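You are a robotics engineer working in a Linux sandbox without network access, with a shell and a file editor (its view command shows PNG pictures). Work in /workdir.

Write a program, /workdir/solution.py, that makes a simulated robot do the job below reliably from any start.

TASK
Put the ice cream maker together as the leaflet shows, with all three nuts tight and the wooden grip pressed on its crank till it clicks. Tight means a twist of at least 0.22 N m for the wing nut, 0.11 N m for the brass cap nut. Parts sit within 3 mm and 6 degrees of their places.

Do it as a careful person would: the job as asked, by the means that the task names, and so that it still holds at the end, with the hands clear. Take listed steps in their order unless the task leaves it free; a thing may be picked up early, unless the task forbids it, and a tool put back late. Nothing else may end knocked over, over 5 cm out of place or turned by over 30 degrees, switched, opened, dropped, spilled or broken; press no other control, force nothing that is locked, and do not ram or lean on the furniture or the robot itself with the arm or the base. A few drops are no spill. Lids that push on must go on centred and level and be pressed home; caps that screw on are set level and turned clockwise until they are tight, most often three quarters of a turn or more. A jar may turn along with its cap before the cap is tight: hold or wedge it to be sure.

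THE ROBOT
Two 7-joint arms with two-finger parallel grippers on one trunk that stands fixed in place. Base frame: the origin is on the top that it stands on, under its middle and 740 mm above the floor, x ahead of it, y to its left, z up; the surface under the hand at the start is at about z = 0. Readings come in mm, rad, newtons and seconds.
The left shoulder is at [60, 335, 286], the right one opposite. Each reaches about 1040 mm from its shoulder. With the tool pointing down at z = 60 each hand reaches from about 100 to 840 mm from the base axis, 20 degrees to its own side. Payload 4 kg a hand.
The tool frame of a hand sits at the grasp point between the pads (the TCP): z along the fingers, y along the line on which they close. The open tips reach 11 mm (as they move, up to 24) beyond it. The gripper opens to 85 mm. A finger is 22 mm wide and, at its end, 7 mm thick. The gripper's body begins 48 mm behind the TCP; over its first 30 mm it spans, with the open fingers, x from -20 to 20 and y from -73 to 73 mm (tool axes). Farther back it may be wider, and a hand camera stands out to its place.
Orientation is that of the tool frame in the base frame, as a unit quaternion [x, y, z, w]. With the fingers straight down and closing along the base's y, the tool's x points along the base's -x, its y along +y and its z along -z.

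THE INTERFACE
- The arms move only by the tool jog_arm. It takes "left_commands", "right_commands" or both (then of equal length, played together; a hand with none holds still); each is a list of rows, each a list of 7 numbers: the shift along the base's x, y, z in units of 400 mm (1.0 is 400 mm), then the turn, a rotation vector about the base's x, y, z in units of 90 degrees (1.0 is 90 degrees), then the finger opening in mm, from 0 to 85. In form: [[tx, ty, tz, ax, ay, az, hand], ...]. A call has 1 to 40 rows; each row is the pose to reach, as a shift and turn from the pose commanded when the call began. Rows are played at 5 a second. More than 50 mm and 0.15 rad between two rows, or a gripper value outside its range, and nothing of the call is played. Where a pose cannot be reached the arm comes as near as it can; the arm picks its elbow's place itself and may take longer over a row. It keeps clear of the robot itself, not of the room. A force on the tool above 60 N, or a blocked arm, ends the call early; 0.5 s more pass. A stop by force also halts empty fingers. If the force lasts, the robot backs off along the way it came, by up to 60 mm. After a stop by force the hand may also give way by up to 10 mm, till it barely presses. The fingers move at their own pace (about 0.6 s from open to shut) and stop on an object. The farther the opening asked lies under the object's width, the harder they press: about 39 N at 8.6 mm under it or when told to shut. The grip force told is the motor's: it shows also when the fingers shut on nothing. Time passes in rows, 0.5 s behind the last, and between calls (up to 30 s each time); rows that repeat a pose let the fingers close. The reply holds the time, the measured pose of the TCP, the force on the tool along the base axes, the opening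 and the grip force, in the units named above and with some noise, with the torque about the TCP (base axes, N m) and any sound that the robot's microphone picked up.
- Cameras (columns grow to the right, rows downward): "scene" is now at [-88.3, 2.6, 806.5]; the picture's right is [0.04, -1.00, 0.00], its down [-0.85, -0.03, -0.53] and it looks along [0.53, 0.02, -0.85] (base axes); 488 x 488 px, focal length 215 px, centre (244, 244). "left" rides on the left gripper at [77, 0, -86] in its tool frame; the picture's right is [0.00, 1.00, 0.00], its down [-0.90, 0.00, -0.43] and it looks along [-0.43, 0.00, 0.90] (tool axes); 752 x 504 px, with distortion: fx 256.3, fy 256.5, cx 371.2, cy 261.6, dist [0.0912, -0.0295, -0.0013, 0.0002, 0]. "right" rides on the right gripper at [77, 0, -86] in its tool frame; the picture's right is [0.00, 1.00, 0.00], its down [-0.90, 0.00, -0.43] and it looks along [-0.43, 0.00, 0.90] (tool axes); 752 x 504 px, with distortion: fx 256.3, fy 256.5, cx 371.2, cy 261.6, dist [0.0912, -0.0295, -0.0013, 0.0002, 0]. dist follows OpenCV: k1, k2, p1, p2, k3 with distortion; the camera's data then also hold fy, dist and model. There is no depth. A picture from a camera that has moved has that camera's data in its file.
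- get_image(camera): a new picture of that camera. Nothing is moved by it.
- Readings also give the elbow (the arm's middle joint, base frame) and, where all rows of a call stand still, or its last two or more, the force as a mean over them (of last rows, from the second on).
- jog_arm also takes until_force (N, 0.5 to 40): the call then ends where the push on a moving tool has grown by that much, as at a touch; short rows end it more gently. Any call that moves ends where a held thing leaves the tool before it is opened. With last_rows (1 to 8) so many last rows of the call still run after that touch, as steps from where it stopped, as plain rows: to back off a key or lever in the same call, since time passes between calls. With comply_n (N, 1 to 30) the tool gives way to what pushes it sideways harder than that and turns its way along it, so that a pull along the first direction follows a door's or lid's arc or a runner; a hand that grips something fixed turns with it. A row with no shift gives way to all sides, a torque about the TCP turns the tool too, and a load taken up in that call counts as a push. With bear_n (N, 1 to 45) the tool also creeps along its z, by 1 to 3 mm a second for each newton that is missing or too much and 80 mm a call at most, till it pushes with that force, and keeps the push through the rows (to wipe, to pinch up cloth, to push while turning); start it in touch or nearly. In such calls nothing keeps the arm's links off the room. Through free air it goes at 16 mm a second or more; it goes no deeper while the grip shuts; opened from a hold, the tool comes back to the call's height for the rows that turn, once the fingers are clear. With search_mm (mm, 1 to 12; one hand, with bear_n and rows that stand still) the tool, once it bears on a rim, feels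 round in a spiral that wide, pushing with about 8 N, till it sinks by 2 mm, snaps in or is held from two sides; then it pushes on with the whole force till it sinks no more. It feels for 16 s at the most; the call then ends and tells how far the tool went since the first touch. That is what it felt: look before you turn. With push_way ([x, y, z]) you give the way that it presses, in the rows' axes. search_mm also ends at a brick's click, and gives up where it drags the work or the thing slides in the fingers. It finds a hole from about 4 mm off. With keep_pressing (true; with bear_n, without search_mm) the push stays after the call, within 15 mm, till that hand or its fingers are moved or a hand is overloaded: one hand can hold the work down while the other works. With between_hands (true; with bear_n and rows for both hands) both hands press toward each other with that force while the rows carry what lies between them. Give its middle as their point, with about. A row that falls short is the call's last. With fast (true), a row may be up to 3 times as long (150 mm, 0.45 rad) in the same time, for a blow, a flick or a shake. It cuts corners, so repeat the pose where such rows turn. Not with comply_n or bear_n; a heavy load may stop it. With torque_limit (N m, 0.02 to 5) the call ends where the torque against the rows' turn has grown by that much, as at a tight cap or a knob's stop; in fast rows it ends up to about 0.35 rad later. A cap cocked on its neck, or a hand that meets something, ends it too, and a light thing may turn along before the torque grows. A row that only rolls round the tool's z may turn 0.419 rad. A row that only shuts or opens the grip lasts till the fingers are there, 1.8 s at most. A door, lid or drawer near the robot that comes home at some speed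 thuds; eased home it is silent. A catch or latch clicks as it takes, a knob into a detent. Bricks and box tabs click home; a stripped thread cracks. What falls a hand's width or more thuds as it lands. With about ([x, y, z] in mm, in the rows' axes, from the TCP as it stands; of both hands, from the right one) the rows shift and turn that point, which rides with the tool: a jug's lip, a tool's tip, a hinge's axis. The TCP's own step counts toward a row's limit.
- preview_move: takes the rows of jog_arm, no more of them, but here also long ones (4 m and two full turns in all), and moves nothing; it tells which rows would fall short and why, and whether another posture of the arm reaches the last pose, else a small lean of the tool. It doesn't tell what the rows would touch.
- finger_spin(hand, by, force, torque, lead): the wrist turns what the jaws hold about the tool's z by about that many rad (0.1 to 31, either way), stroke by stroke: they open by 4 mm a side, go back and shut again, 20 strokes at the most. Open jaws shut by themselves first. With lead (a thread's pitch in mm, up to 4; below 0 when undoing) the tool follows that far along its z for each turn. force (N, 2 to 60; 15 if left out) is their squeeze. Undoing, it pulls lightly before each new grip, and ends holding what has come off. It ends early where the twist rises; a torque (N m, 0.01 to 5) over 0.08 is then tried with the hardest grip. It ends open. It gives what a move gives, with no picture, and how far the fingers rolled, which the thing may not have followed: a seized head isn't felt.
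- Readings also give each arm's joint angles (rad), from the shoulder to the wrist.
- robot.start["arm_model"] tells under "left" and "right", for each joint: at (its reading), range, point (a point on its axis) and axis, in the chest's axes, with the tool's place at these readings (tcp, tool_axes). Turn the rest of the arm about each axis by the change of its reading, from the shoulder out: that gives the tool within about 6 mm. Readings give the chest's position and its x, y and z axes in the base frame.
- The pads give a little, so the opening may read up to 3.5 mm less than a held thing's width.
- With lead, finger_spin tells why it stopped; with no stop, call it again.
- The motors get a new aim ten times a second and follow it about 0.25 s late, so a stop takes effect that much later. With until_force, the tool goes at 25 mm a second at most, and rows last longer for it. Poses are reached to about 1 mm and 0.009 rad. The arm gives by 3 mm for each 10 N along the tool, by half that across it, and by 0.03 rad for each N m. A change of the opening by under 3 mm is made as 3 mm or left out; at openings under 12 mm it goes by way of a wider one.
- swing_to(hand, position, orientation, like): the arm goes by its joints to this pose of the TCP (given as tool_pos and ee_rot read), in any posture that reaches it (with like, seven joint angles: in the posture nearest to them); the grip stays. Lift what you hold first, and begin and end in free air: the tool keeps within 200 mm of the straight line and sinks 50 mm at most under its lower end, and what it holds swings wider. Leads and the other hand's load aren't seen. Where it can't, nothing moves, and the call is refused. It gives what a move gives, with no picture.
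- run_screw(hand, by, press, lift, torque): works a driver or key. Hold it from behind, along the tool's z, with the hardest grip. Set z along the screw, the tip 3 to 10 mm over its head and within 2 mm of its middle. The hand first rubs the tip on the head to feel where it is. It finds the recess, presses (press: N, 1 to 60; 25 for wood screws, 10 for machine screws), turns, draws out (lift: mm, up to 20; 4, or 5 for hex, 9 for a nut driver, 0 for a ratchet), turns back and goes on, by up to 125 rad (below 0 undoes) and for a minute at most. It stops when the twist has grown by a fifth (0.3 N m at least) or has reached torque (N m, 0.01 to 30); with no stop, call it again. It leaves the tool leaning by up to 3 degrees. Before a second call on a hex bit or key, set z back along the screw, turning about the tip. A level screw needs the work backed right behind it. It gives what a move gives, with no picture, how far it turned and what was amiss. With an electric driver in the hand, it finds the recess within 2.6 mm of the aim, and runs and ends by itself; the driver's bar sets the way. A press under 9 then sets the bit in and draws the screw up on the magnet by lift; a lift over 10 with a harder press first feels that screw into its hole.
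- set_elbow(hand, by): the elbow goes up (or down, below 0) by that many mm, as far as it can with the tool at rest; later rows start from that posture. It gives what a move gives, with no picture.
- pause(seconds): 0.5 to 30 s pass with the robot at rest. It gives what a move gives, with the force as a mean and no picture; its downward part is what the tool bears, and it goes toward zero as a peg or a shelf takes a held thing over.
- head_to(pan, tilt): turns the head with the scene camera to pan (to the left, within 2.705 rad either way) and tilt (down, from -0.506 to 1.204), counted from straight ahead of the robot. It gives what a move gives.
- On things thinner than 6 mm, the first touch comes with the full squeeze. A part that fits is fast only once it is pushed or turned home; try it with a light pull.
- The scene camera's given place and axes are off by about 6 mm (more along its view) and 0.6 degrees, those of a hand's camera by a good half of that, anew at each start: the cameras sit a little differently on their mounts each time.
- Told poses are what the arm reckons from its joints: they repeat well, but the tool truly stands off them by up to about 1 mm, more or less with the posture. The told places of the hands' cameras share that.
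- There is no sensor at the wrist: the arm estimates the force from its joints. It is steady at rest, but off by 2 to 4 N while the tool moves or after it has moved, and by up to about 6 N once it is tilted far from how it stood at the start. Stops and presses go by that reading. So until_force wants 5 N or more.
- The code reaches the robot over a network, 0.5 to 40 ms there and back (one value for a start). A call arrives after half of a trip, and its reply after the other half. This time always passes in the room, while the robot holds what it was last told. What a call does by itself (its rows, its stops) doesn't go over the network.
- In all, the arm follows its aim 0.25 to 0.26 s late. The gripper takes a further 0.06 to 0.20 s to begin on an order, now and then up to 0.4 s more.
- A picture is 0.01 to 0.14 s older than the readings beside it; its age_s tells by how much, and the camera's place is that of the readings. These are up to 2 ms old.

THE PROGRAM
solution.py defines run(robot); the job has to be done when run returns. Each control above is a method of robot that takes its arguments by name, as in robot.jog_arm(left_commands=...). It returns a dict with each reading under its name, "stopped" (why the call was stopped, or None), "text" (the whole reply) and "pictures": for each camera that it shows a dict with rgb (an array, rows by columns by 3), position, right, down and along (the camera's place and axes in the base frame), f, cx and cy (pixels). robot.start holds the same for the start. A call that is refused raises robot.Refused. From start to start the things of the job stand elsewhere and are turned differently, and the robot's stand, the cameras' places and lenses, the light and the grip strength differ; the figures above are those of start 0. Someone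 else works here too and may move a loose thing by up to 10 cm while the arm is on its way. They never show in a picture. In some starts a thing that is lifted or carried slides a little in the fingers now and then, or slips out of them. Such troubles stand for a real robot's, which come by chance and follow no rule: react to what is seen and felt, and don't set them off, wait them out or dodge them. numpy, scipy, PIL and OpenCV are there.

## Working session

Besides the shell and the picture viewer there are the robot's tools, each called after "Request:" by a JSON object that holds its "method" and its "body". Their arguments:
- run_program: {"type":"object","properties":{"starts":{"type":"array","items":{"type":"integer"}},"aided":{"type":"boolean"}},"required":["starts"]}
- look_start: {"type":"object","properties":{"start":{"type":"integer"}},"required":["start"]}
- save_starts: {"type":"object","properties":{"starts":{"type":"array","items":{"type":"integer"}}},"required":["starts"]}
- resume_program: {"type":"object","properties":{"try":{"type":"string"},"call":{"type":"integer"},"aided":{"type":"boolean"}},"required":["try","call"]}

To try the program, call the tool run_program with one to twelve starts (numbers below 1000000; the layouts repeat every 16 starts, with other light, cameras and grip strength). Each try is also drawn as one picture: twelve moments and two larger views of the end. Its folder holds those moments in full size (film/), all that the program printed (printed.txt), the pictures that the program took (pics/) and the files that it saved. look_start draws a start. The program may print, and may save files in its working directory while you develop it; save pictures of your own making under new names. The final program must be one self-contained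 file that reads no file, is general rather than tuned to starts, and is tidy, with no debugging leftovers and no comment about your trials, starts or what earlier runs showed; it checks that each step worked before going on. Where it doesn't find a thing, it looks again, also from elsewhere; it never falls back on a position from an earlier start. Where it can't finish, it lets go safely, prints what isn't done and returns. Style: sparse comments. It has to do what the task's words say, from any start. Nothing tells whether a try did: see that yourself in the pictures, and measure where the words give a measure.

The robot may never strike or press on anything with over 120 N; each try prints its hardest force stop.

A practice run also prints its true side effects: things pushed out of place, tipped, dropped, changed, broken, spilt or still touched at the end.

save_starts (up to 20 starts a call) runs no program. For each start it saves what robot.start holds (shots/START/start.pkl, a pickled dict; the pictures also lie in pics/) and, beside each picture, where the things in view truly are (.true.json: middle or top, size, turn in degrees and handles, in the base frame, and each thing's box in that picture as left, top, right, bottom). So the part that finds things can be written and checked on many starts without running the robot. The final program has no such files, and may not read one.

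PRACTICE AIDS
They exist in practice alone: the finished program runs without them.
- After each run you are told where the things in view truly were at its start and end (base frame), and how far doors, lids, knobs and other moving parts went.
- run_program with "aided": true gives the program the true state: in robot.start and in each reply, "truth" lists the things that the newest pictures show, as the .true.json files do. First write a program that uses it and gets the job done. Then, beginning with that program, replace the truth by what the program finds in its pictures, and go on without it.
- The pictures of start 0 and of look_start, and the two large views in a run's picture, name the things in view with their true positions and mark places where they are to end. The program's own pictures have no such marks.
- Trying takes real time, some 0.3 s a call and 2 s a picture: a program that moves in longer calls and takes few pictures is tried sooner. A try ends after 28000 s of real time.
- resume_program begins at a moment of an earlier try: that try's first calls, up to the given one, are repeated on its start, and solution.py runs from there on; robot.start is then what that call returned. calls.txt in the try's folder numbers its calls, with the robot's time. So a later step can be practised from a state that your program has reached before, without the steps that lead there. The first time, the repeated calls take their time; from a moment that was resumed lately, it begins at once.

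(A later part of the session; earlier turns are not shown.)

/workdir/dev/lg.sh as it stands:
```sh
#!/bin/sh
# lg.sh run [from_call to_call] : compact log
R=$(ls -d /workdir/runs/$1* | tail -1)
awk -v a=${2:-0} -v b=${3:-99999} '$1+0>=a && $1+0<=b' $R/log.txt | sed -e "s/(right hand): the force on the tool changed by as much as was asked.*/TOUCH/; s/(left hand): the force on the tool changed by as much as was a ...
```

```bash
cd /workdir && cat src/e_parts.py
```

```text
# ---------------------------------------------------------------- the parts
# Each has its z along its axis, upwards as assembled, and its origin at its underside.

STUD_X, STUD_TOP, RIM_Z, LUG_Z = 110.0, 207.0, 160.0, 180.0


def both_sides(*solids):
    return [s * [k, 1, 1] for s in solids for k in (1, -1)]


def plate(corners, half):
    return np.array([(x, y, z) for x, z in corners for y in (-half, half)], float)


PAIL = Shape([lathe((84, 0), (100, RIM_Z), sides=48),
              *both_sides(box(94, 124, -16, 16, 166, LUG_Z),
                          lathe((4, LUG_Z), (4, STUD_TOP), sides=16, at=(STUD_X, 0)))],
             [ring(88, RIM_Z, 48)])
CAN = Shape([lathe((50, 0), (50, 145), sides=48)], [ring(47.8, 145, 48)])
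DASHER = Shape([lathe((1.5, 0), (3.5, 3), (3.5, 10), sides=12), lathe((5, 10), (5, 184.5), sides=16),
                box(-3.8, 3.8, -3.8, 3.8, 184.5, 196.5),
                lathe((2.8, 196.5), (2.8, 207), sides=12),
                *[box(-43, 43, -1.5, 1.5, z - 3, z + 3) for z in (13.5, 48.3, 83.3)],
                *[box(-2, 2, -38, 38, z - 3, z + 3) for z in (14, 115.7)],
                *[box(-2.7, 2.7, y - 3.5, y + 3.5, 12, 119) for y in (-40.5, 40.5)]])
LID = Shape([lathe((47.3, 0), (47.3, 8), sides=48), lathe((53, 8), (53, 11), sides=48), lathe((14.5, 11), (14.5, 26))],
            [ring(5.5, 26)])
FRAME = Shape([box(-102, 102, -11, 11, 0, 10), lathe((17.5, 0), (17.5, 22)),
               *both_sides(lathe((15, 0), (15, 11), at=(STUD_X, 0)))],
              [ring(5.5, 22), *both_sides(ring(4.6, 11, at=(STUD_X, 0)))])
WING_NUT = Shape([lathe((8.5, 0), (8.5, 15), sides=24),
                  *both_sides(plate([(8, 2.5), (10.5, 2.8), (19.4, 16.3), (18, 24), (11.2, 23), (8, 15.5)], 1.7))],
                 [ring(4, 15, 16)], [ring(4, 0, 16)])
CRANK = Shape([box(-11, 11, -11, 11, 0, 12), box(11, 75, -8, 8, 0, 8), lathe((4, 8), (4, 33), (3, 36), sides=16, at=(65, 0))],
              [np.array([(4.3, 4.3, 12), (-4.3, 4.3, 12), (-4.3, -4.3, 12), (4.3, -4.3, 12)])])
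CAP_NUT = Shape([lathe((11.85, 0), (11.85, 14), (11.5, 16.2), (6.3, 19.1), (0.1, 20.5))],
                [ring(11.5, 16.2)], [ring(3.6, 0, 16)])
GRIP = Shape([lathe((10, 0), (10, 30)), lathe(*[(13.3 * np.cos(a), 38 + 13.3 * np.sin(a)) for a in np.arange(-48, 54, 14.4) * DEG])],
             [ring(8, 48.6)], [ring(4.5, 0, 16)])
SLAB = box(-120, 120, -150, 150, 0, 8)
LABEL = np.array([(-42, -149, 8), (42, -149, 8), (42, -136, 8), (-42, -136, 8)], float)
CAN_BOARD = Shape([SLAB, lathe((40, 8), (40, 19), at=(0, -74))], [LABEL])
FRAME_BOARD = Shape([SLAB, box(-114, -61, -76, -64, 8, 18), box(-114, -61, 64, 76, 8, 18)], [LABEL])
LEAFLET = Shape([np.r_[box(-210, 210, -96, -94, 0, 1), box(-210, 210, 54, 56, 264, 265)],
                 box(-210, 210, -94, 96, 0, 2)])

# The robot's column and the posts of its arms.
STAND = Shape([lathe((44, 0), (44, 85), sides=16), box(-135, 74, -25, 25, 80, 110),
               rod(np.array([0, 0, 120]), np.array([-110, 0, 700]), 22),
               *[lathe((47, 0), (47, 160), (55, 260), (55, 335), sides=16, at=(60, y)) for y in (-330, 330)]])
# The head, and a wall that keeps each arm from reaching round behind the column.
KEEP_OUT = Shape([box(-170, -30, -70, 70, 680, 860), box(-600, -135, -5, 5, 80, 860)])


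def staves(profile, count):
    """A hollow wall as convex pieces."""
    rings = np.array([ring(r, z, count) for r, z in profile])
    return [np.r_[rings[:, k - 1], rings[:, k]] for k in range(count)]


def leaning(tilt, side=90):
    """The upward direction in a thing that leans by tilt degrees, with that side of it raised."""
    return level(side * DEG) * np.sin(tilt * DEG) + EZ * np.cos(tilt * DEG)


class Pinch(NamedTuple):
    """A place for the fingers: they close along way on point, which lies depth behind their tips."""
    point: np.ndarray
    way: np.ndarray
    width: float
    depth: float
    cost: float = 0.0


def all_round(height, width, depth, cost=0.0, radius=0.0):
    return [Pinch(height * EZ + radius * way, way, width, depth, cost)
            for way in ring(1, 0, 24)[:24 if radius else 12]]


class Kind:
    """A sort of thing.

    paint: points within it, by colour. rests: its upward directions when it lies about, the
    usual ones first. folds: how many turns about its axis look alike, 0 for a round thing.
    floor: the usual height of what it lies on. bulk: its shape with its hollows.
    end_paints: replace paint while its top or its underside is up, for flanks that then mirror the table.
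    snug: the snugness that is asked of a fit, for a thing whose colour says little.
    """

    def __init__(self, name, shape, paint, rests=([EZ],), folds=0, floor=4.0, bulk=None, pinches=(),
                 end_paints=None, snug=0.0):
        self.name, self.shape, self.rests, self.folds, self.floor, self.snug = name, shape, rests, folds, floor, snug
        self.bulk, self.pinches, self.paint, self.end_paints = bulk or shape, pinches, paint, end_paints or [paint] * 2
        self.radius = norm(shape.points - shape.middle).max()

    def painted(self, T):
        paint = self.paint if -0.4 < T[2, 2] < 0.9 else self.end_paints[int(T[2, 2] < 0)]
        return {colour: apply(T, points) for colour, points in paint.items()}

    def skin(self):
        return surface(self.shape.solids, np.clip(self.radius / 8, 4, 10))

    def balls_at(self, T, radius=1.0):
        return np.c_[apply(T, self.skin), np.full(len(self.skin), radius)]

    def lowest(self, T):
        return (T[..., 2, :3] @ self.shape.points.T).min(-1) + T[..., 2, 3]

    def likes(self, rest, upward):
        """The rest, turned about the thing's axis as far as it looks alike, nearest to upward."""
        if self.folds == 0:
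            return unit(upward * [1, 1, 0] + 1e-9 * EX) * norm(rest[:2]) + rest[2] * EZ
        return rest * [-1, -1, 1] if self.folds == 2 and rest[:2] @ upward[:2] < 0 else rest

    def nearest(self, rests, upward):
        return max((self.likes(rest, upward) for rest in rests), key=lambda rest: rest @ upward)

    def resting(self, upward, yaw, floor):
        """The pose in which it lies on that level with its middle over the origin."""
        T = pose(R=turn(yaw * EZ) @ axes(upward, EX if abs(upward[0]) < 0.9 else EY).T)
        return shifted(T, [*-apply(T, self.shape.middle)[:2], floor - self.lowest(T)])

    def yaws(self, upward, step):
        folds = self.folds if upward[2] ** 2 > 0.9999 else 1
        return np.linspace(0, 2 * np.pi / folds, round(2 * np.pi / folds / step), False) if folds else [0.0]

    def twin(self, T, like):
        """Of the poses that look just like T, the one nearest to like."""
        R = T[:3, :3].T @ like[:3, :3]
        yaw = np.arctan2(R[1, 0] - R[0, 1], R[0, 0] + R[1, 1])
        return T @ upright(0, yaw - wrap(yaw, 2 * np.pi / self.folds) if self.folds else yaw)

    def grasps(self):
        """Tool poses in the thing's frame, each with its pinch."""
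        poses, pinches, small = [], [], self.radius < 35
        rests = np.array([rest * [k, k, 1] for rest in sum(self.rests, []) for k in (1, -1)])
        for pinch, flip in itertools.product(self.pinches, (1, -1)):
            y = unit(pinch.way) * flip
            ways = turn(np.outer(np.arange(24) * 15 * DEG, y)) @ (EY if y[2] else EZ)
            ways = np.r_[ways, rests[np.abs(rests @ y) < 0.01]]
            balls = np.concatenate([hand_balls(round(pinch.width) + play) for play in ((3, 9) if small else (9,))])
            for z in -unit(np.unique(ways.round(3), axis=0)):
                R = axes(z, np.cross(y, z))
                for aside in (0, -3.5, 3.5, -6.5, 6.5) if small and z[2] > -0.99 else (0,):
                    G = pose(pinch.point + R @ [aside, 0, pinch.depth - tip_reach(pinch.width)], R)
                    if not self.bulk.meets(apply(G, balls[:, :3]), balls[:, 3]):
                        poses.append(G)
                        pinches.append(pinch._replace(cost=pinch.cost + 0.03 * abs(aside)))
        return np.array(poses), pinches


def on_axis(*heights):
    return np.outer(heights, EZ)


pail_kind = Kind(
    "pail", PAIL,
    {"pail": np.r_[ring(94, RIM_Z, 12), ring(60, 130, 4)], "red": grid([-118, -104, 104, 118], [-9, 9], [176])},
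    folds=2, floor=0,
    bulk=Shape(staves([(72, 0), (85, 0), (88, RIM_Z), (101, RIM_Z)], 16) + PAIL.solids[1:]
               + both_sides(plate([(90, 85), (99, 85), (116, 166), (98, 166)], 16))))
leaflet_kind = Kind(
    "leaflet", LEAFLET,
    {"paper": [(x, -96 + 0.57 * z, z) for x, z in grid(np.arange(-200, 201, 80), [10, 90, 170, 255])],
     "table": np.r_[grid(np.arange(-200, 201, 100), [-110, 110], [0]), grid([-224, 224], [-90, 0, 90], [0])]},
    folds=1, floor=0, bulk=Shape([LEAFLET.points]))
board_paint = {"board": grid(np.arange(-112, 113, 56), np.arange(-130, 141, 54), [8]),
               "paper": grid([-36, 36], [-142], [8])}
board_kinds = [Kind("board", shape, board_paint, folds=1, floor=0) for shape in (CAN_BOARD, FRAME_BOARD)]
can_kind = Kind(
    "can", CAN, {"steel": np.r_[ring(43, 145, 12), ring(22, 145, 4)]}, ([EZ, leaning(8)], [leaning(90)]),
    bulk=Shape(staves([(47.8, 0), (50, 0), (47.8, 145), (50, 145)], 16)), pinches=all_round(135, 2.5, 12, radius=49))
dasher_kind = Kind(
    "dasher", DASHER,
    {"steel": np.r_[on_axis(*range(10, 200, 20)), grid([-36, 36], [0], [13.5, 48.3, 83.3])],
     "beech": grid([0], [-41, 41], [25, 50, 75, 105])},
    ([leaning(90, 45), leaning(90, 135)], [leaning(tilt, side) for tilt in (80, 102) for side in (45, 135)],
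     [leaning(tilt, side) for tilt in (15, 30, 45, 62) for side in (0, 45, 90, 135)]),
    folds=2, pinches=all_round(136, 10, 12) + all_round(152, 10, 12, 0.4) + all_round(167, 10, 13, 1.2))
lid_kind = Kind(
    "lid", LID, {"bright": np.r_[ring(46, 10, 12), ring(28, 10, 6)]}, ([EZ], [leaning(8), leaning(160), -EZ]),
    pinches=all_round(19, 29, 6.5) + all_round(21, 29, 4.5, 0.5))
frame_kind = Kind(
    "frame", FRAME, {"red": np.r_[grid([-119, -90, -60, -30, 30, 60, 90, 119], [-5, 5], [8]), ring(12, 20, 4)]},
    ([EZ, leaning(6, 0)], [leaning(90), leaning(174, 0)]), folds=2, floor=12,
    pinches=[Pinch(13 * EZ, EY, 35, 9), *all_round(17, 35, 5, 0.6), Pinch(22 * EZ, EX, 35, 8, 2.0)])
crank_kind = Kind(
    "crank", CRANK, {"dark": np.r_[grid([-8, 8], [-8, 8], [10]), grid([20, 35, 50, 71], [-4, 4], [6])]},
    ([EZ], [leaning(90, 90), leaning(90, -90), leaning(160, 0)]), folds=1, floor=8,
    pinches=[Pinch(7 * EZ, EY, 22, 5), Pinch(np.array([30, 0, 5]), EY, 16, 3.5, 0.8),
             Pinch(np.array([65, 0, 22]), EX, 8, 5, 2.0)])
cap_kind = Kind(
    "cap nut", CAP_NUT, {"brass": np.r_[ring(7, 10, 6), on_axis(14)]}, ([EZ, leaning(90), leaning(148), -EZ],),
    pinches=all_round(10, 23.5, 6.5) + all_round(9, 23.5, 2.5, 2.0)[::3])
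grip_kind = Kind(
    "grip", GRIP, {"beech": np.r_[ring(6, 5, 3), ring(6, 20, 3), ring(8, 38, 4), on_axis(44)]},
    ([leaning(85), leaning(72), leaning(99), EZ],), snug=0.45,
    pinches=all_round(38, 26.5, 7) + all_round(12, 20.6, 6))
wing_points = [(-15, 0, 18), (15, 0, 18), (-10, 0, 10), (10, 0, 10), (0, 0, 4), (0, 0, 11)]
wing_kind = Kind(
    "wing nut", WING_NUT, {"steel": wing_points},
    ([leaning(90), leaning(127), EZ], [leaning(90, side) for side in (70, 80, 100, 110)]), folds=2, snug=0.35,
    end_paints=[{"steel": np.r_[ring(6.2, 15, 6), grid([-14.5, 14.5], [0], [23.5])]}, {"dull": wing_points}],
    pinches=[Pinch(9 * EZ, EY, 17, 6.5), Pinch(17 * EZ, EX, 38.5, 4.5),
             *[Pinch(17 * EZ, level(a * DEG), 38, 4.5 + abs(a) / 6.8, 2.0) for a in (-10, 10, -20, 20)],
             *[Pinch(np.array([0, y, 7.5]), EZ, 15, 2.7, 1.0) for y in (-5.5, 5.5)]])


# ---------------------------------------------------------------- their places in the machine
# The pail's frame has its x along the studs and its y towards the crank.

CAN_Z, FOOT_Z, LID_Z, FRAME_Z, CRANK_Z, SHAFT_TOP = 16.0, 19.5, 153.0, 181.0, 204.0, 226.5
PIN_X, PIN_FOOT, PIN_TOP = 65.0, 8.0, 36.0
STUD_END, SHAFT_END, PIN_END = 3.2, 2.0, 2.7
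CRANK_YAW = 90 * DEG


class Seat(NamedTuple):
    """Where a part may go, from how high it is lowered, and which grasps will do for that."""
    places: np.ndarray
    rise: float
    allows: object


class Thread(NamedTuple):
    """The heights of a nut when set on and when home, and how it is turned."""
    start: float
    home: float
    pitch: float
    squeeze: float
    torque: float


def all_ways(place, count=24, first=0.0):
    return np.array([upright(place, first + k * 2 * np.pi / count) for k in range(count)])


def from_above(degrees, suits=lambda grasp, pinch: True):
    return lambda grasp, pinch: -grasp[2, 2] > np.cos(degrees * DEG) and suits(grasp, pinch)


THREADS = {wing_kind: Thread(200.6, 193.0, 1.25, 30, 0.4), cap_kind: Thread(222.0, 216.0, 1.0, 15, 0.2)}
SEATS = {
    can_kind: Seat(all_ways(CAN_Z * EZ), 205, from_above(20)),
    dasher_kind: Seat(all_ways(FOOT_Z * EZ, 4, CRANK_YAW), 200,
                      from_above(65, lambda grasp, pinch: grasp[2, 0] < 0.01)),
    lid_kind: Seat(all_ways(LID_Z * EZ), 95, from_above(10)),
    frame_kind: Seat(all_ways(FRAME_Z * EZ, 2), 65, from_above(20)),
    wing_kind: Seat(np.concatenate([all_ways([x, 0, THREADS[wing_kind].start]) for x in (STUD_X, -STUD_X)]), 35,
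                    from_above(1, lambda grasp, pinch: pinch.way[1] == 1)),
    crank_kind: Seat(all_ways(CRANK_Z * EZ, 1, CRANK_YAW), 45, from_above(1, lambda grasp, pinch: pinch.point[0] == 0)),
    cap_kind: Seat(all_ways(THREADS[cap_kind].start * EZ), 35, from_above(1)),
    grip_kind: Seat(all_ways([0, PIN_X, CRANK_Z + PIN_FOOT]), 50, from_above(1, lambda grasp, pinch: pinch.point[2] > 30)),
}
```

```bash
cd /workdir && cat src/g_hand.py
```

```text
# ---------------------------------------------------------------- moving a hand

STAND_OFF = 65.0


def back(T, distance):
    return shifted(T, -distance * T[:3, 2])


def up(T, height):
    return shifted(T, height * EZ)


def along_line(A, B, step, turn_step=0.14):
    """Poses from just after A up to B."""
    shift, rotvec = B[:3, 3] - A[:3, 3], rotvec_of(B @ inverse(A))
    n = int(max(norm(shift) / step, norm(rotvec) / turn_step)) + 1
    return [moved_by(A, np.r_[shift, rotvec] * k / n) for k in range(1, n + 1)]


def carried(balls, tools):
    """The balls at each of these poses, as places and radii."""
    tools = np.reshape(tools, (-1, 4, 4))
    X = balls[:, :3] @ tools[:, :3, :3].transpose(0, 2, 1) + tools[:, None, :3, 3]
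    return X, np.tile(balls[:, 3], (len(tools), 1))


class Hand:
    """One arm with its gripper and camera."""

    def __init__(self, cell, side):
        self.cell, self.side = cell, side
        start = cell.reply
        self.arm = Arm(start["arm_model"][side], start["chest position"])
        self.told_mount = inverse(self.tool) @ told_camera(start["pictures"][side])
        self.mount, self.tint = self.told_mount, USUAL_TINT
        self.opening = self.release_opening = 85.0
        self.held, self.hold, self.pinch, self.sure = None, None, None, True
        self.outward = 1 if side == "left" else -1
        self.home = self.arm.postures(tool_down([300, 470 * self.outward, 420], 0.5 * self.outward))[0][0]

    def reading(self, name):
        return np.array(self.cell.reply[f"{self.side}_{name}"], float)

    @property
    def tool(self):
        return pose(self.reading("tool_pos"), Rotation.from_quat(self.reading("ee_rot")).as_matrix())

    @property
    def q(self):
        return self.reading("joint angles")

    @property
    def roll_room(self):
        """How far the wrist can still turn clockwise."""
        return self.arm.high[6] - self.q[6] * self.arm.sign[6]

    @property
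    def width(self):
        return float(self.reading("width"))

    @property
    def part(self):
        return self.tool @ self.hold

    @property
    def other(self):
        return self.cell.hands[self.side == "left"]

    def view_of(self, picture):
        tool = told_camera(picture) @ inverse(self.told_mount)
        robot = [(STAND, np.eye(4)), self.other.as_obstacle(), (Shape(self.as_obstacle()[0].solids[:2]), np.eye(4))]
        return View(picture, tool @ self.mount, tool, self.width, robot, self.tint)

    def calibrate(self, views):
        """Finds the camera's true place and hue from views with open fingers, and corrects these."""
        self.mount = finger_mount(views)
        self.tint = table_tint(views)
        return [View(v.picture, v.tool @ self.mount, v.tool, 85, v.robot, self.tint) for v in views]

    def view_from(self, T):
        """What the camera would cover with the tool at this pose."""
        return View(self.cell.robot.start["pictures"][self.side], T @ self.mount, T, self.width)

    def look(self):
        self.rows([(0 * EZ, 0 * EZ, self.opening)])
        return self.view_of(self.cell.robot.get_image(camera=self.side)["pictures"][self.side])

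    # what is in the way

    def as_obstacle(self):
        tool, points = self.tool, self.arm.links(self.q[None])[0]
        rods = [rod(a, b, 47) for a, b in zip(np.r_[[self.arm.shoulder], points[1:3]], points[1:])]
        hand = [apply(tool, s) for s in gripper_shape(round(self.width)).solids + WRIST]
        return Shape(rods + hand), np.eye(4)

    def links_clear(self, q, obstacles, margin=40):
        points = self.arm.links(np.reshape(q, (-1, 7)))
        X = points[:, :-1] + np.linspace(0, 1, 7)[:, None, None, None] * np.diff(points, axis=1)
        return is_clear(X, np.full(X.shape[:-1], 48 + margin / 2), obstacles)

    def own_balls(self):
        balls = hand_balls(2 * round(min(self.width, 84) / 2))
        return balls if self.held is None else np.r_[balls, self.held.kind.balls_at(self.hold)]

    def swing_clear(self, start, goal, obstacles, margin):
        levers = np.array([700, 700, 500, 500, 300, 300, 150])
        q = np.linspace(start, goal, int(norm((goal - start) * levers) / 30) + 2)
        X, radius = carried(self.own_balls(), self.arm.forward(q)[0])
        return self.links_clear(q, obstacles, margin) and is_clear(X, radius + margin, obstacles)

    def line_clear(self, A, B, obstacles, margin=0.0):
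        """The margin is taken up over the first stretch of the way."""
        way = along_line(A, B, 10)
        X, radius = carried(self.own_balls(), way)
        return is_clear(X, radius + np.minimum(np.arange(len(way)) * 2.5, margin)[:, None], obstacles)

    def exits(self, q, obstacles, margin, line_margin):
        """Postures in free air to which a straight move leads from q, the nearest first."""
        tool = self.arm.tool_at(q)
        for height in (0, 50, 110, 180, 270):
            for aside in (0 * EZ, *ring(0.4 * height, 0, 8), *ring(height, 0, 8)) if height else (0 * EZ,):
                end = self.arm.towards(q, shifted(tool, height * EZ + aside), 60.0) if height else q
                if self.swing_clear(end, end, obstacles, margin):
                    if self.line_clear(tool, self.arm.tool_at(end), obstacles, line_margin):
                        yield end
                        break

    def route(self, start, goal):
        """Postures to swing through, from one straight out of the start to one straight before the goal."""
        obstacles = [*self.cell.obstacles(), self.other.as_obstacle()]
        for margin, line_margin in ((40, 10), (20, 0), (20, -5), (10, -5)):
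            ends = [self.exits(q, obstacles, margin, line_margin) for q in (start, goal)]
            first, last = [], []
            for _ in range(5):
                for found, more in zip((first, last), ends):
                    found.extend(itertools.islice(more, 1))
                if first and last and self.swing_clear(first[-1], last[-1], obstacles, margin):
                    return first[-1], last[-1]
            for via in self.detours(first[-1], last[-1]) if first and last else ():
                if self.swing_clear(via, via, obstacles, margin):
                    halves = [next((q for q in found if self.swing_clear(q, via, obstacles, margin)), None)
                              for found in (first, last)]
                    if all(q is not None for q in halves):
                        return halves[0], via, halves[1]
        raise Trouble(f"no free way for the {self.side} arm")

    def detours(self, start, goal):
        """Postures to pass through: the parked one, then ones ever farther from the direct way."""
        chance = np.random.default_rng(0)
        q = start + (goal - start) * chance.random((400, 7)) + chance.normal(0, 0.4, (400, 7))
        q = q[(self.arm.room(q).min(1) > 0.1) & (q[:, 3] > 0.3) & (self.arm.links(q)[:, 1:, 2].min(1) > 300)]
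        return [self.home, *q[np.argsort(norm(q - start) + norm(q - goal))[:80]]]

    def posture_for(self, T, obstacles, onward=()):
        """A posture at the pose from which each run of poses in onward can be followed.

        Gives the postures at the pose and at the ends of the runs, or None.
        """
        options, cost = self.arm.postures(T)
        cost = cost + 0.1 * norm((options - self.q)[:, :6])
        for q in options[np.argsort(cost)[:5]]:
            found = [q]
            for run in onward:
                found.append(q)
                for U in run:
                    found[-1] = None if found[-1] is None else self.arm.follow(found[-1], U)
                if found[-1] is None:
                    break
            else:
                if self.links_clear(found, obstacles):
                    return found
        return None

    # calls to the robot

    def note(self, reply):
        self.cell.reply = reply
        self.cell.sounds += str(reply.get("heard", ""))
        return reply["stopped"]

    def rows(self, steps, **options):
        """Plays steps of (shift, rotation vector, opening), counted from where the tool is."""
        rows = [[*map(float, np.r_[shift / 400, rotvec / (np.pi / 2), opening])] for shift, rotvec, opening in steps]
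        self.opening = rows[-1][6]
        return self.note(self.cell.robot.jog_arm(**{f"{self.side}_commands": rows}, **options))

    def line(self, T, step=40.0, rest=1, **options):
        """Goes straight to the pose; gives the reason if the robot stopped early."""
        return self.trace(along_line(self.tool, T, max(step, gap(self.tool, T)[0] / 36)), rest, **options)

    def trace(self, poses, rest=1, **options):
        A = self.tool
        steps = [(U[:3, 3] - A[:3, 3], rotvec_of(U @ inverse(A)), self.opening) for U in poses]
        return self.rows(steps + steps[-1:] * rest, **options)

    def move(self, T, step=40.0, within=3.0):
        """Goes straight to the pose and makes sure that it got there."""
        for _ in range(3):
            stopped = self.line(T, step)
            far, angle = gap(self.tool, T)
            if stopped or far + 100 * angle < within:
                break
        if stopped or far + 100 * angle > 5 + 2 * within:
            raise Trouble(f"the {self.side} hand did not get there ({stopped or 'out of reach'})")

    def ease(self, T, step=5.0):
        """Goes straight to a pose close to other things, and stops at a touch."""
        if self.line(T, step, until_force=10):
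            raise Trouble(f"the {self.side} hand met something")

    def jaws(self, opening):
        if self.held is not None and opening > 0:
            raise Trouble(f"the {self.side} hand still holds the {self.held.kind.name}")
        if opening != self.opening:
            self.rows([(0 * EZ, 0 * EZ, np.clip(opening, 0, 85))] * 3)

    def withdraw(self, opening):
        self.jaws(opening)
        self.line(back(self.tool, STAND_OFF), step=15)

    def roll(self, angle):
        """Turns clockwise about the tool's own axis."""
        count = int(abs(angle) / 0.35) + 1
        shares = np.r_[1:count + 1, count] / count
        self.rows([(0 * EZ, share * angle * self.tool[:3, 2], self.opening) for share in shares])

    def press(self, force):
        return self.rows([(0 * EZ, 0 * EZ, self.opening)] * 8, bear_n=force, push_way=[0, 0, -1])

    def spin(self, **options):
        """Screws clockwise; gives how far the fingers rolled and whether the twist stopped them."""
        stopped = self.note(self.cell.robot.finger_spin(hand=self.side, **options))
        self.opening = self.width
        if stopped and "twist" not in stopped and "too hard" not in stopped:
            raise Trouble(f"the {self.side} hand could not turn on ({stopped})")
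        return abs(self.cell.reply["fingers rolled"]), bool(stopped)

    def swing(self, q, splits=4):
        """Goes by the joints, in legs short enough to keep close to a straight line."""
        tools = self.arm.forward(np.linspace(self.q, q, 9))[0]
        places = tools[:, :3, 3]
        straight = (norm(places - np.linspace(places[0], places[-1], 9)).max() < 130
                    and places[:, 2].min() > places[[0, -1], 2].min() - 25)
        if straight:
            try:
                stopped = self.note(self.cell.robot.swing_to(
                    hand=self.side, position=places[-1].tolist(), like=q.tolist(),
                    orientation=Rotation.from_matrix(tools[-1, :3, :3]).as_quat().tolist()))
            except self.cell.robot.Refused:
                stopped = "nothing moved"
            if not stopped:
                return
            if "nothing moved" not in stopped:
                raise Trouble(f"the {self.side} arm did not get there ({stopped})")
        if splits == 0:
            return self.move(tools[-1], within=12)
        self.swing((self.q + q) / 2, splits - 1)
        self.swing(q, splits - 1)

    def travel(self, q):
        """Goes to the posture: straight out into free air, by the joints, and straight in."""
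        obstacles, goal = [*self.cell.obstacles(), self.other.as_obstacle()], self.arm.tool_at(q)
        if norm(q - self.q) < 0.6 and self.line_clear(self.tool, goal, obstacles, 10):
            return self.move(goal, within=6)
        path = self.route(self.q, q)
        if norm(path[0] - self.q) > 0.01:
            self.move(self.arm.tool_at(path[0]), within=12)
        for posture in path[1:]:
            self.swing(posture)
        if norm(path[-1] - q) > 0.01:
            self.move(goal, within=6)

    def reach(self, T):
        """Travels to the pose if a posture reaches it."""
        obstacles = [*self.cell.obstacles(), self.other.as_obstacle()]
        found = self.posture_for(T, obstacles)
        if found is None or not is_clear(*carried(self.own_balls(), T), obstacles):
            return False
        self.travel(found[0])
        return True

    def park(self):
        if np.abs(self.q - self.home).max() > 0.2:
            self.travel(self.home)


def is_clear(X, radius, obstacles, margin=0.0):
    """Whether the balls keep off the table and off the obstacles, each a shape with its pose."""
    X, radius = X.reshape(-1, 3), radius.ravel()
    if len(X) == 0 or np.any(X[:, 2] < radius):
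        return len(X) == 0
    low, high = X.min(0) - radius.max() - margin, X.max(0) + radius.max() + margin
    for shape, T in obstacles:
        corners = apply(T, shape.points)
        if np.all((corners.min(0) < high) & (corners.max(0) > low)):
            if shape.meets(apply(inverse(T), X), radius + margin):
                return False
    return True
```

```bash
cd /workdir && cat dev/drop.py dev/offline.py; X='jog_arm|finger_spin|pail|frame' W=150 sh dev/lg.sh 061_start213 748 850; X='jog_arm|finger_spin|pail|frame' W=150 sh dev/lg.sh 060_start201 860 950
```

```text
_pick = Carrier.pick; _dropped = set(); _rng = None
def _dropping(c, thing, plan, views):
    global _rng
    ok = _pick(c, thing, plan, views); k = thing.kind.name; h = plan.hand
    if _rng is None: _rng = np.random.default_rng(int(abs(START['left_tool_pos'][0]) * 10)); _dropped.update(_rng.choice(['can', 'dasher', 'lid', 'frame', 'wing nut', 'grip'], 3, replace=False).tolist())
    if ok and k not in _dropped:
        _dropped.add(k); tilt = {'cap nut': 60, 'crank': 45, 'can': 5, 'frame': 15}.get(k, 20) * DEG
        for _ in range(20):
            a = _rng.uniform(0, 7) if k != 'crank' else heading(h.part[:3, 0]) + np.pi * _rng.integers(2)
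            T = turned(up(h.tool, _rng.uniform(20, 110)), level(a) * tilt, h.tool[:3, 3] + 60 * EZ)
            if h.arm.follow(h.q, T) is not None and h.line_clear(h.tool, T, c.obstacles(), 10): h.line(T); break
        log('DROP', k, fmt(h.part)); h.rows([(0 * EZ, 0 * EZ, min(h.width + 30, 85))] * 3); h.rows([(0 * EZ, 0 * EZ, 0)] * 3); truth(k, h.side)
    return ok
Carrier.pick = _dropping
exec(open('/workdir/dev/lib.py').read())
TRUE = {'pail': 'ice cream pail', 'can': 'cream can', 'dasher': 'dasher', 'lid': 'can lid', 'frame': 'cross frame', 'crank': 'crank arm', 'cap nut': 'brass cap nut', 'grip': 'crank grip', 'wing nut': 'wing nut', 'board': 'ice cream parts board', 'leaflet': 'ice cream maker leaflet'}
class Fake:
    class Refused(Exception): pass
def rundir(i): return glob.glob(f'/workdir/runs/01[45]_start{16 + i % 16}')[0]
def offline(i, cls=None, tag='examined', run=None):
    state = pickle.load(open((run or rundir(i)) + f'/state_{tag}.pkl', 'rb'))
    r = Fake(); r.start = {**pickle.load(open(f'/workdir/shots/{16 + i % 16}/start.pkl', 'rb')), **state['start']}
    job = (cls or Cell)(r); job.table, job.calibrated = state['table'], True
    for t, x in zip(job.things, state['things']): t.T, t.built_in = x
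    for h, x in zip(job.hands, state['hands']):
        h.told_mount, h.mount, h.tint = x[:3]; T = h.arm.forward(h.home[None])[0][0]
        job.reply.update({h.side + '_tool_pos': T[:3, 3], h.side + '_ee_rot': Rotation.from_matrix(T[:3, :3]).as_quat(), h.side + '_joint angles': h.home})
    return job
def run_views(c, run, upto=None):
    """views of the survey, from the run's pictures"""
    out = []; scene = None
    for f in sorted(glob.glob(run + '/pics/*.png')):
        side = f[:-4].split('_')[-1]
        if f.split('/')[-1].startswith('000'): continue
        p = json.load(open(f[:-3] + 'json')); p['rgb'] = cv2.imread(f)[..., ::-1].copy()
        if side == 'scene':
            scene = View(p, told_camera(p), robot=[(STAND, np.eye(4))] + [h.as_obstacle() for h in c.hands]); scene.tint = table_tint([scene]); break
        out.append(c.hands[side == 'right'].view_of(p))
    return out, scene
def vload(run, name):
    z = pickle.load(open(glob.glob(f'/workdir/runs/{run}/{name}*.pkl')[0], 'rb'))
    return View(z[0], z[1], z[2], z[5], [(STAND, np.eye(4))], z[3]), z[4]
748 2020s locate cap nut -> True [394.1 -18.5 216. ] yaw 143.1 sup 0.88 like 0.72 
748 2020s STATE s8 call 748
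748 2020s ===== 9 pressing the grip on
754 2040s study grip -> [1] [804.5 -37.8 10. ] z[-0.421 0.903 0.087] yaw -155.0 like 0.85 
757 2056s study grip -> [2] [804.8 -38.6 10.1] z[-0.418 0.905 0.086] yaw -155.2 like 0.87 0.72 (2.1s)
757 2056s plan grip -> [5] left cost 6.8 lean 40/-0 pinch [ 0. 0. 38.] w26 at [-0. 0. 17.3] [ 590. -330. 0.] yaw 60.0 (1.9s)
766 2079s close_in grip -> True low -0.9 
772 2088s check_hold -> . grip pinch at [-0.5 0. 16.3] axis [ 0.695 -0.002 -0.719] w 25.5 sup 0.86 
772 2088s pick grip -> True 
778 2098s check_hold -> . grip pinch at [-0.3 0. 16.3] axis [ 0.679 -0.002 -0.734] w 25.5 sup 0.89 
789 2123s study grip -> [1] [ 588. -329.6 0. ] z[ 0.001 -0. 1. ] yaw 59.7 like 0.78 
796 2140s study grip -> [2] [ 590.1 -330.6 0. ] yaw 59.7 like 0.74 0.81 (1.5s)
796 2140s plan grip -> [5] right cost 0.0 lean 0/-0 pinch [ 0. 0. 38.] w26 at [ 0. 0. 17.3] final 
803 2151s close_in grip -> True low 0.0 
808 2158s check_hold TROUBLE the grip slipped out of the fingers
808 2158s pick TROUBLE the grip slipped out of the fingers
808 2158s !!!!! TROUBLE the grip slipped out of the fingers
808 2158s free -> None 
808 2158s free -> None 
840 2265s survey -> [7] (10.3s)
844 2285s study grip -> [1] [ 590.2 -330.4 0. ] yaw -0.7 like 0.87 
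848 2293s study grip -> [2] [ 590.1 -330.4 0. ] z[0.001 0.001 1. ] yaw -0.7 like 0.87 0.77 (1.5s)
848 2293s plan grip -> [5] right cost 0.1 lean 0/-0 pinch [ 0. 0. 38.] w26 at [ 0. 0. 17.3] final 
862 2228s close_in grip -> True low -0.0 
868 2237s check_hold -> . grip pinch at [-0.3 0.1 16.8] axis [ 0.694 -0.002 -0.72 ] w 25.9 sup 0.85 
868 2237s pick grip -> True (3.2s)
872 2253s check_hold -> . grip pinch at [-0.1 0.1 16.8] axis [ 0.681 -0.005 -0.732] w 25.9 sup 0.87 
883 2270s study grip -> [1] [665.1 -76.1 8. ] yaw 165.0 like 0.42 
886 2280s study grip -> [2] [664.7 -76. 8. ] z[ 0.002 -0. 1. ] yaw 165.0 like 0.41 0.52 (1.8s)
886 2280s plan grip -> [5] right cost 0.2 lean 0/-0 pinch [ 0. 0. 38.] w26 at [ 0. 0. 17.3] final 
895 2292s close_in grip -> True low 0.0 
900 2299s check_hold TROUBLE the grip slipped out of the fingers
900 2299s pick TROUBLE the grip slipped out of the fingers
900 2299s !!!!! TROUBLE the grip slipped out of the fingers
900 2299s free -> None 
900 2299s free -> None 
933 2412s survey -> [7] (8.0s)
936 2426s study grip -> [1] [663.7 -76.7 8. ] yaw 2.2 like 0.61 
939 2436s study grip -> [2] [663.4 -76.6 8. ] z[ 0.001 -0. 1. ] yaw 2.2 like 0.61 0.58 (1.7s)
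939 2436s plan grip -> [5] right cost 0.2 lean 0/0 pinch [ 0. 0. 38.] w26 at [ 0. 0. 17.3] final 
948 2448s close_in grip -> True low 0.0 
```

```bash
cd /workdir && cat src/h_cell.py
```

```text
# ---------------------------------------------------------------- keeping track of things

SURVEY = {"right": [(400, -200, 0.3, -10), (610, -220, 0.6, -3)],
          "left": [(560, 80, 0.7, -10), (330, 150, 0.7, -10), (220, 120, 3.0, -10)]}
UNSEEN = Shape([box(-200, 1100, -900, 900, 0, 270)])
SEEN, PLAIN = 0.5, 0.72


class Thing:
    """T is its pose while it lies about or sits in the machine, and None while it is held or lost."""

    def __init__(self, kind):
        self.kind, self.T, self.built_in = kind, None, False
        self.failed_grasps, self.false_places = [], []

    @property
    def middle(self):
        return apply(self.T, self.kind.shape.middle)


class Cell:
    """The robot and what it knows of the table."""

    def __init__(self, robot):
        self.robot, self.reply, self.sounds = robot, robot.start, ""
        self.hands = [Hand(self, side) for side in HANDS]
        self.table, self.calibrated = None, False
        self.survey_turns = itertools.cycle((0, 1.3, -0.6, 0.6, -1.3))
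        self.things = [Thing(kind) for kind in (
            pail_kind, leaflet_kind, can_kind, lid_kind, frame_kind, *board_kinds, crank_kind, dasher_kind,
            cap_kind, grip_kind, wing_kind, wing_kind)]
        (self.pail, self.leaflet, self.can, self.lid, self.frame, *self.boards, self.crank, self.dasher,
         self.cap, self.grip) = self.things[:-2]
        self.wing_nuts = self.things[-2:]

    def about(self, *without):
        return [t for t in self.things if t.T is not None and t not in without]

    def obstacles(self, *without):
        found = [(t.kind.bulk, t.T) for t in self.about(*without)] + [(STAND, np.eye(4)), (KEEP_OUT, np.eye(4))]
        return found + [(UNSEEN, np.eye(4))] * (self.pail.T is None or self.leaflet.T is None)

    def occluders(self, *without):
        found = [(t.kind.bulk, t.T) for t in self.about(*without, *self.boards)]
        return found + [(h.held.kind.shape, h.part) for h in self.hands if h.held not in (None, *without)]

    def shift(self, thing, T):
        """Notes a new pose; what is built in goes along with the pail."""
        if thing.T is not None:
            T = thing.kind.twin(T, thing.T)
            for part in self.about() if thing is self.pail else ():
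                if part.built_in:
                    part.T = T @ inverse(thing.T) @ part.T
        thing.T = T

    def seek(self, thing, views, around=None):
        """Searches the views for the thing, all over the table or near a place."""
        kind = thing.kind
        step = 8 if kind.radius > 150 else 4 if around is None or kind.radius > 45 else 2.5
        low, high = (-60, -800), (980, 620)
        if around is not None:
            low, high = around[:2] - 130 - kind.radius, around[:2] + 130 + kind.radius
        inside = [t for t in self.things if t.built_in and thing is self.pail]
        known = [(Shape(t.kind.shape.solids[1:]) if t in self.boards and thing not in self.boards else t.kind.shape, t.T)
                 for t in self.about(thing, *inside)]
        others = self.occluders(thing, *inside)
        scan = Scan(views, low, high, step, known, self.table)
        for place in thing.false_places if around is None else ():
            scan.allowed &= (norm((scan.places - place)[:, :2]) > 35).reshape(scan.size)
        score, T = search(kind, scan, others, wide=around is None)
        if thing.T is not None:
            same = fitted(kind, thing.T, best_views(kind, thing.T, views, others), others)
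            score, T = same if same[0] + 0.15 * (around is None) > score else (score, T)
        if score < 0.45 and (score < 0.3 or support(kind.shape, T, views, others) < 0.65):
            return 0.0
        self.shift(thing, T)
        return score

    def seek_boards(self, views):
        """The boards differ only in their rests: the better match of the two is taken first."""
        found = []
        for board in self.boards:
            found.append((self.seek(board, views), board.T))
            board.T = None
        first = int(found[1][0] > found[0][0])
        self.boards[first].T = found[first][1]
        self.seek(self.boards[1 - first], views)

    def overview(self, turn_by):
        """Pictures of the whole table from both hands and from the head."""
        views = []
        for hand in self.hands[::-1]:
            hand.other.park()
            hand.jaws(85)
            own = []
            for x, y, yaw, lean in SURVEY[hand.side]:
                if any(hand.reach(tool_down([x, y, z], yaw + turn_by, lean * DEG)) for z in (335, 365)):
                    own.append(hand.look())
            hand.park()
            own.append(hand.look())
            views += own if self.calibrated else hand.calibrate(own)
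        self.calibrated = True
        self.reply = self.robot.head_to(pan=0.0, tilt=1.05)
        picture = self.robot.get_image(camera="scene")["pictures"]["scene"]
        robot = [(STAND, np.eye(4))] + [hand.as_obstacle() for hand in self.hands]
        scene = View(picture, told_camera(picture), robot=robot)
        scene.tint = table_tint([scene])
        return views, scene

    def survey(self, wanted):
        """Finds all that lies about, and looks again from elsewhere while a wanted thing is missing."""
        for turn_by in itertools.islice(self.survey_turns, 3):
            views, scene = self.overview(turn_by)
            if self.table is None:
                self.table = find_table([*views, scene])
            for thing in self.things:
                if thing.T is not None and not thing.built_in and not self.follow(thing, views):
                    self.seek(thing, views)
                elif thing in self.boards and all(board.T is None for board in self.boards):
                    self.seek_boards([*views, scene])
                elif thing.T is None:
                    self.seek(thing, [*views, scene] if thing.kind.radius > 150 else views)
            missing = [t for t in wanted if t.T is None]
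            if not missing:
                return views
            missing[0].false_places.clear()
        raise Trouble(f"the {missing[0].kind.name} is not to be found")

    def follow(self, thing, views):
        """Corrects the thing's pose if the views show it about where it was."""
        kind = thing.kind
        others = self.occluders(thing)
        views = best_views(kind, thing.T, views, others)
        if not views:
            return False
        T = slide(kind.shape, thing.T, views, spread(8, 1.5), others)[1]
        score, T = max((fitted(kind, start, views, others) for start in (thing.T, T)), key=lambda fit: fit[0])
        if score > SEEN:
            self.shift(thing, T)
            return True
        return False

    def floors(self, X, inset=0.0):
        """The height of the table, board or rest under each point."""
        heights = np.zeros(len(X))
        for board in set(self.about()) & set(self.boards):
            local = apply(inverse(board.T), X)[:, :2]
            for low, high in board.kind.shape.bounds[1:]:
                over = np.all((local > low[:2] + inset) & (local < high[:2] - inset), 1)
                heights = np.maximum(heights, over * high[2])
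        return heights

    def settle(self, thing, views):
        """Refits the thing as it would rest on what is under it."""
        kind, T, others = thing.kind, thing.T, self.occluders(thing)
        rests = [(T[:3, :3] @ kind.likes(rest, T[2, :3]), 0.025 * rank)
                 for rank, some in enumerate(kind.rests) for rest in some]
        starts = [(turned(T, unit(np.cross(rest, EZ)) * between(rest, EZ), thing.middle), handicap)
                  for rest, handicap in rests if between(rest, EZ) < 600 * DEG / kind.radius]
        sight = thing.middle - views[-1].eye
        fits = [(0.0, T)]
        for (start, handicap), floor in itertools.product(
                [*starts, (T, 0.03 if kind.radius > 18 else 0.1)], np.unique(self.floors(apply(T, kind.skin)))):
            drop = floor - kind.lowest(start)
            if abs(drop) < 9:
                fit = pinpoint(kind, shifted(start, sight * drop / sight[2]), views, others)
                fit = up(fit, floor - kind.lowest(fit))
                X = apply(fit, kind.skin)
                sunk = np.max(self.floors(X, 4) - X[:, 2]) > 2.5
                fits.append((likeness(kind, fit, views, others) - handicap - 0.15 * sunk, fit))
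        self.shift(thing, max(fits, key=lambda fit: fit[0])[1])

    def notice(self, view, *without):
        """Catches up with loose things that are in plain view and no longer where they were."""
        for thing in self.about(*without, self.leaflet, *self.boards):
            if thing.built_in or norm(thing.middle - view.eye) > 400:
                continue
            others = self.occluders(thing)
            plain = view.shows(apply(thing.T, thing.kind.skin[::4]), others).mean() > 0.75
            if plain and likeness(thing.kind, thing.T, [view], others) < 0.2 and not self.follow(thing, [view]):
                self.seek(thing, [view], thing.middle)

    def viewpoints(self, thing):
        """Poses from which a hand camera sees the thing, with their hands, the best first."""
        X = apply(thing.T, thing.kind.skin[::len(thing.kind.skin) // 30])
        distance = 140 + 1.3 * thing.kind.radius
        options = []
        empty = [hand for hand in self.hands if hand.held is None]
        for hand, yaw, lean, far in itertools.product(empty, np.arange(12) * 30 * DEG, (-10, 10, 30), (1, 1.5)):
            T = tool_down(0, yaw, lean * DEG)
            camera = T @ hand.mount
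            T = shifted(T, thing.middle - apply(camera, far * distance * unit([0, -0.18, 1])))
            cost = hand.arm.postures(T, np.array([-0.5, 0, 0.5]))[1]
            if len(cost):
                eye = apply(T, hand.mount[:3, 3])
                hidden = np.any([shape.hides(apply(inverse(U), X), apply(inverse(U), eye))
                                 for shape, U in [(STAND, np.eye(4)), *self.occluders(thing)]], 0).mean()
                options.append((cost[0] + 6 * hidden + 2 * far + gap(T, hand.tool)[0] / 600, hand, T))
        return [option[1:] for option in sorted(options, key=lambda option: option[0])]

    def look_at(self, thing, views=()):
        """A close view of the thing from a direction that the given views do not have."""
        for hand, T in self.viewpoints(thing):
            sight = thing.middle - apply(T, hand.mount[:3, 3])
            if all(between(sight, thing.middle - v.eye) > 25 * DEG for v in views):
                if is_clear(*carried(hand_balls(84) + [0, 0, 0, 12], T), self.obstacles()):
                    hand.other.park()
                    if hand.reach(T):
                        hand.jaws(85)
                        return hand.look()
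        if len(views) > 1:
            return self.look_at(thing, views[1:])
        raise Trouble(f"no place from which to see the {thing.kind.name}")

    def study(self, thing, views):
        """Takes the thing's pose from the newest close views; gives those that still hold."""
        kind, newest = thing.kind, views[-1:]
        self.notice(newest[0], thing)
        for some in (views[-3:], newest):
            if (self.follow(thing, some) if kind.radius > 45 else self.seek(thing, some, thing.middle)):
                self.settle(thing, some)
                if support(kind.shape, thing.T, newest, self.occluders(thing)) > SEEN:
                    return some
        if not self.seek(thing, newest, thing.middle):
            return []
        self.settle(thing, newest)
        return newest

    def examine(self, thing):
        """Looks closely from two sides; gives the views."""
        views, taken = [], []
        for _ in range(6):
            if thing.T is None:
                self.survey([thing])
            taken.append(self.look_at(thing, taken[-3:]))
            views = self.study(thing, views + taken[-1:])
            if len(views) > 1:
                return views
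            if not views and thing is not self.pail:
                thing.false_places.append(thing.middle)
                thing.T = None
            elif not views:
                self.survey([thing])
        raise Trouble(f"the {thing.kind.name} is not to be made out")
```

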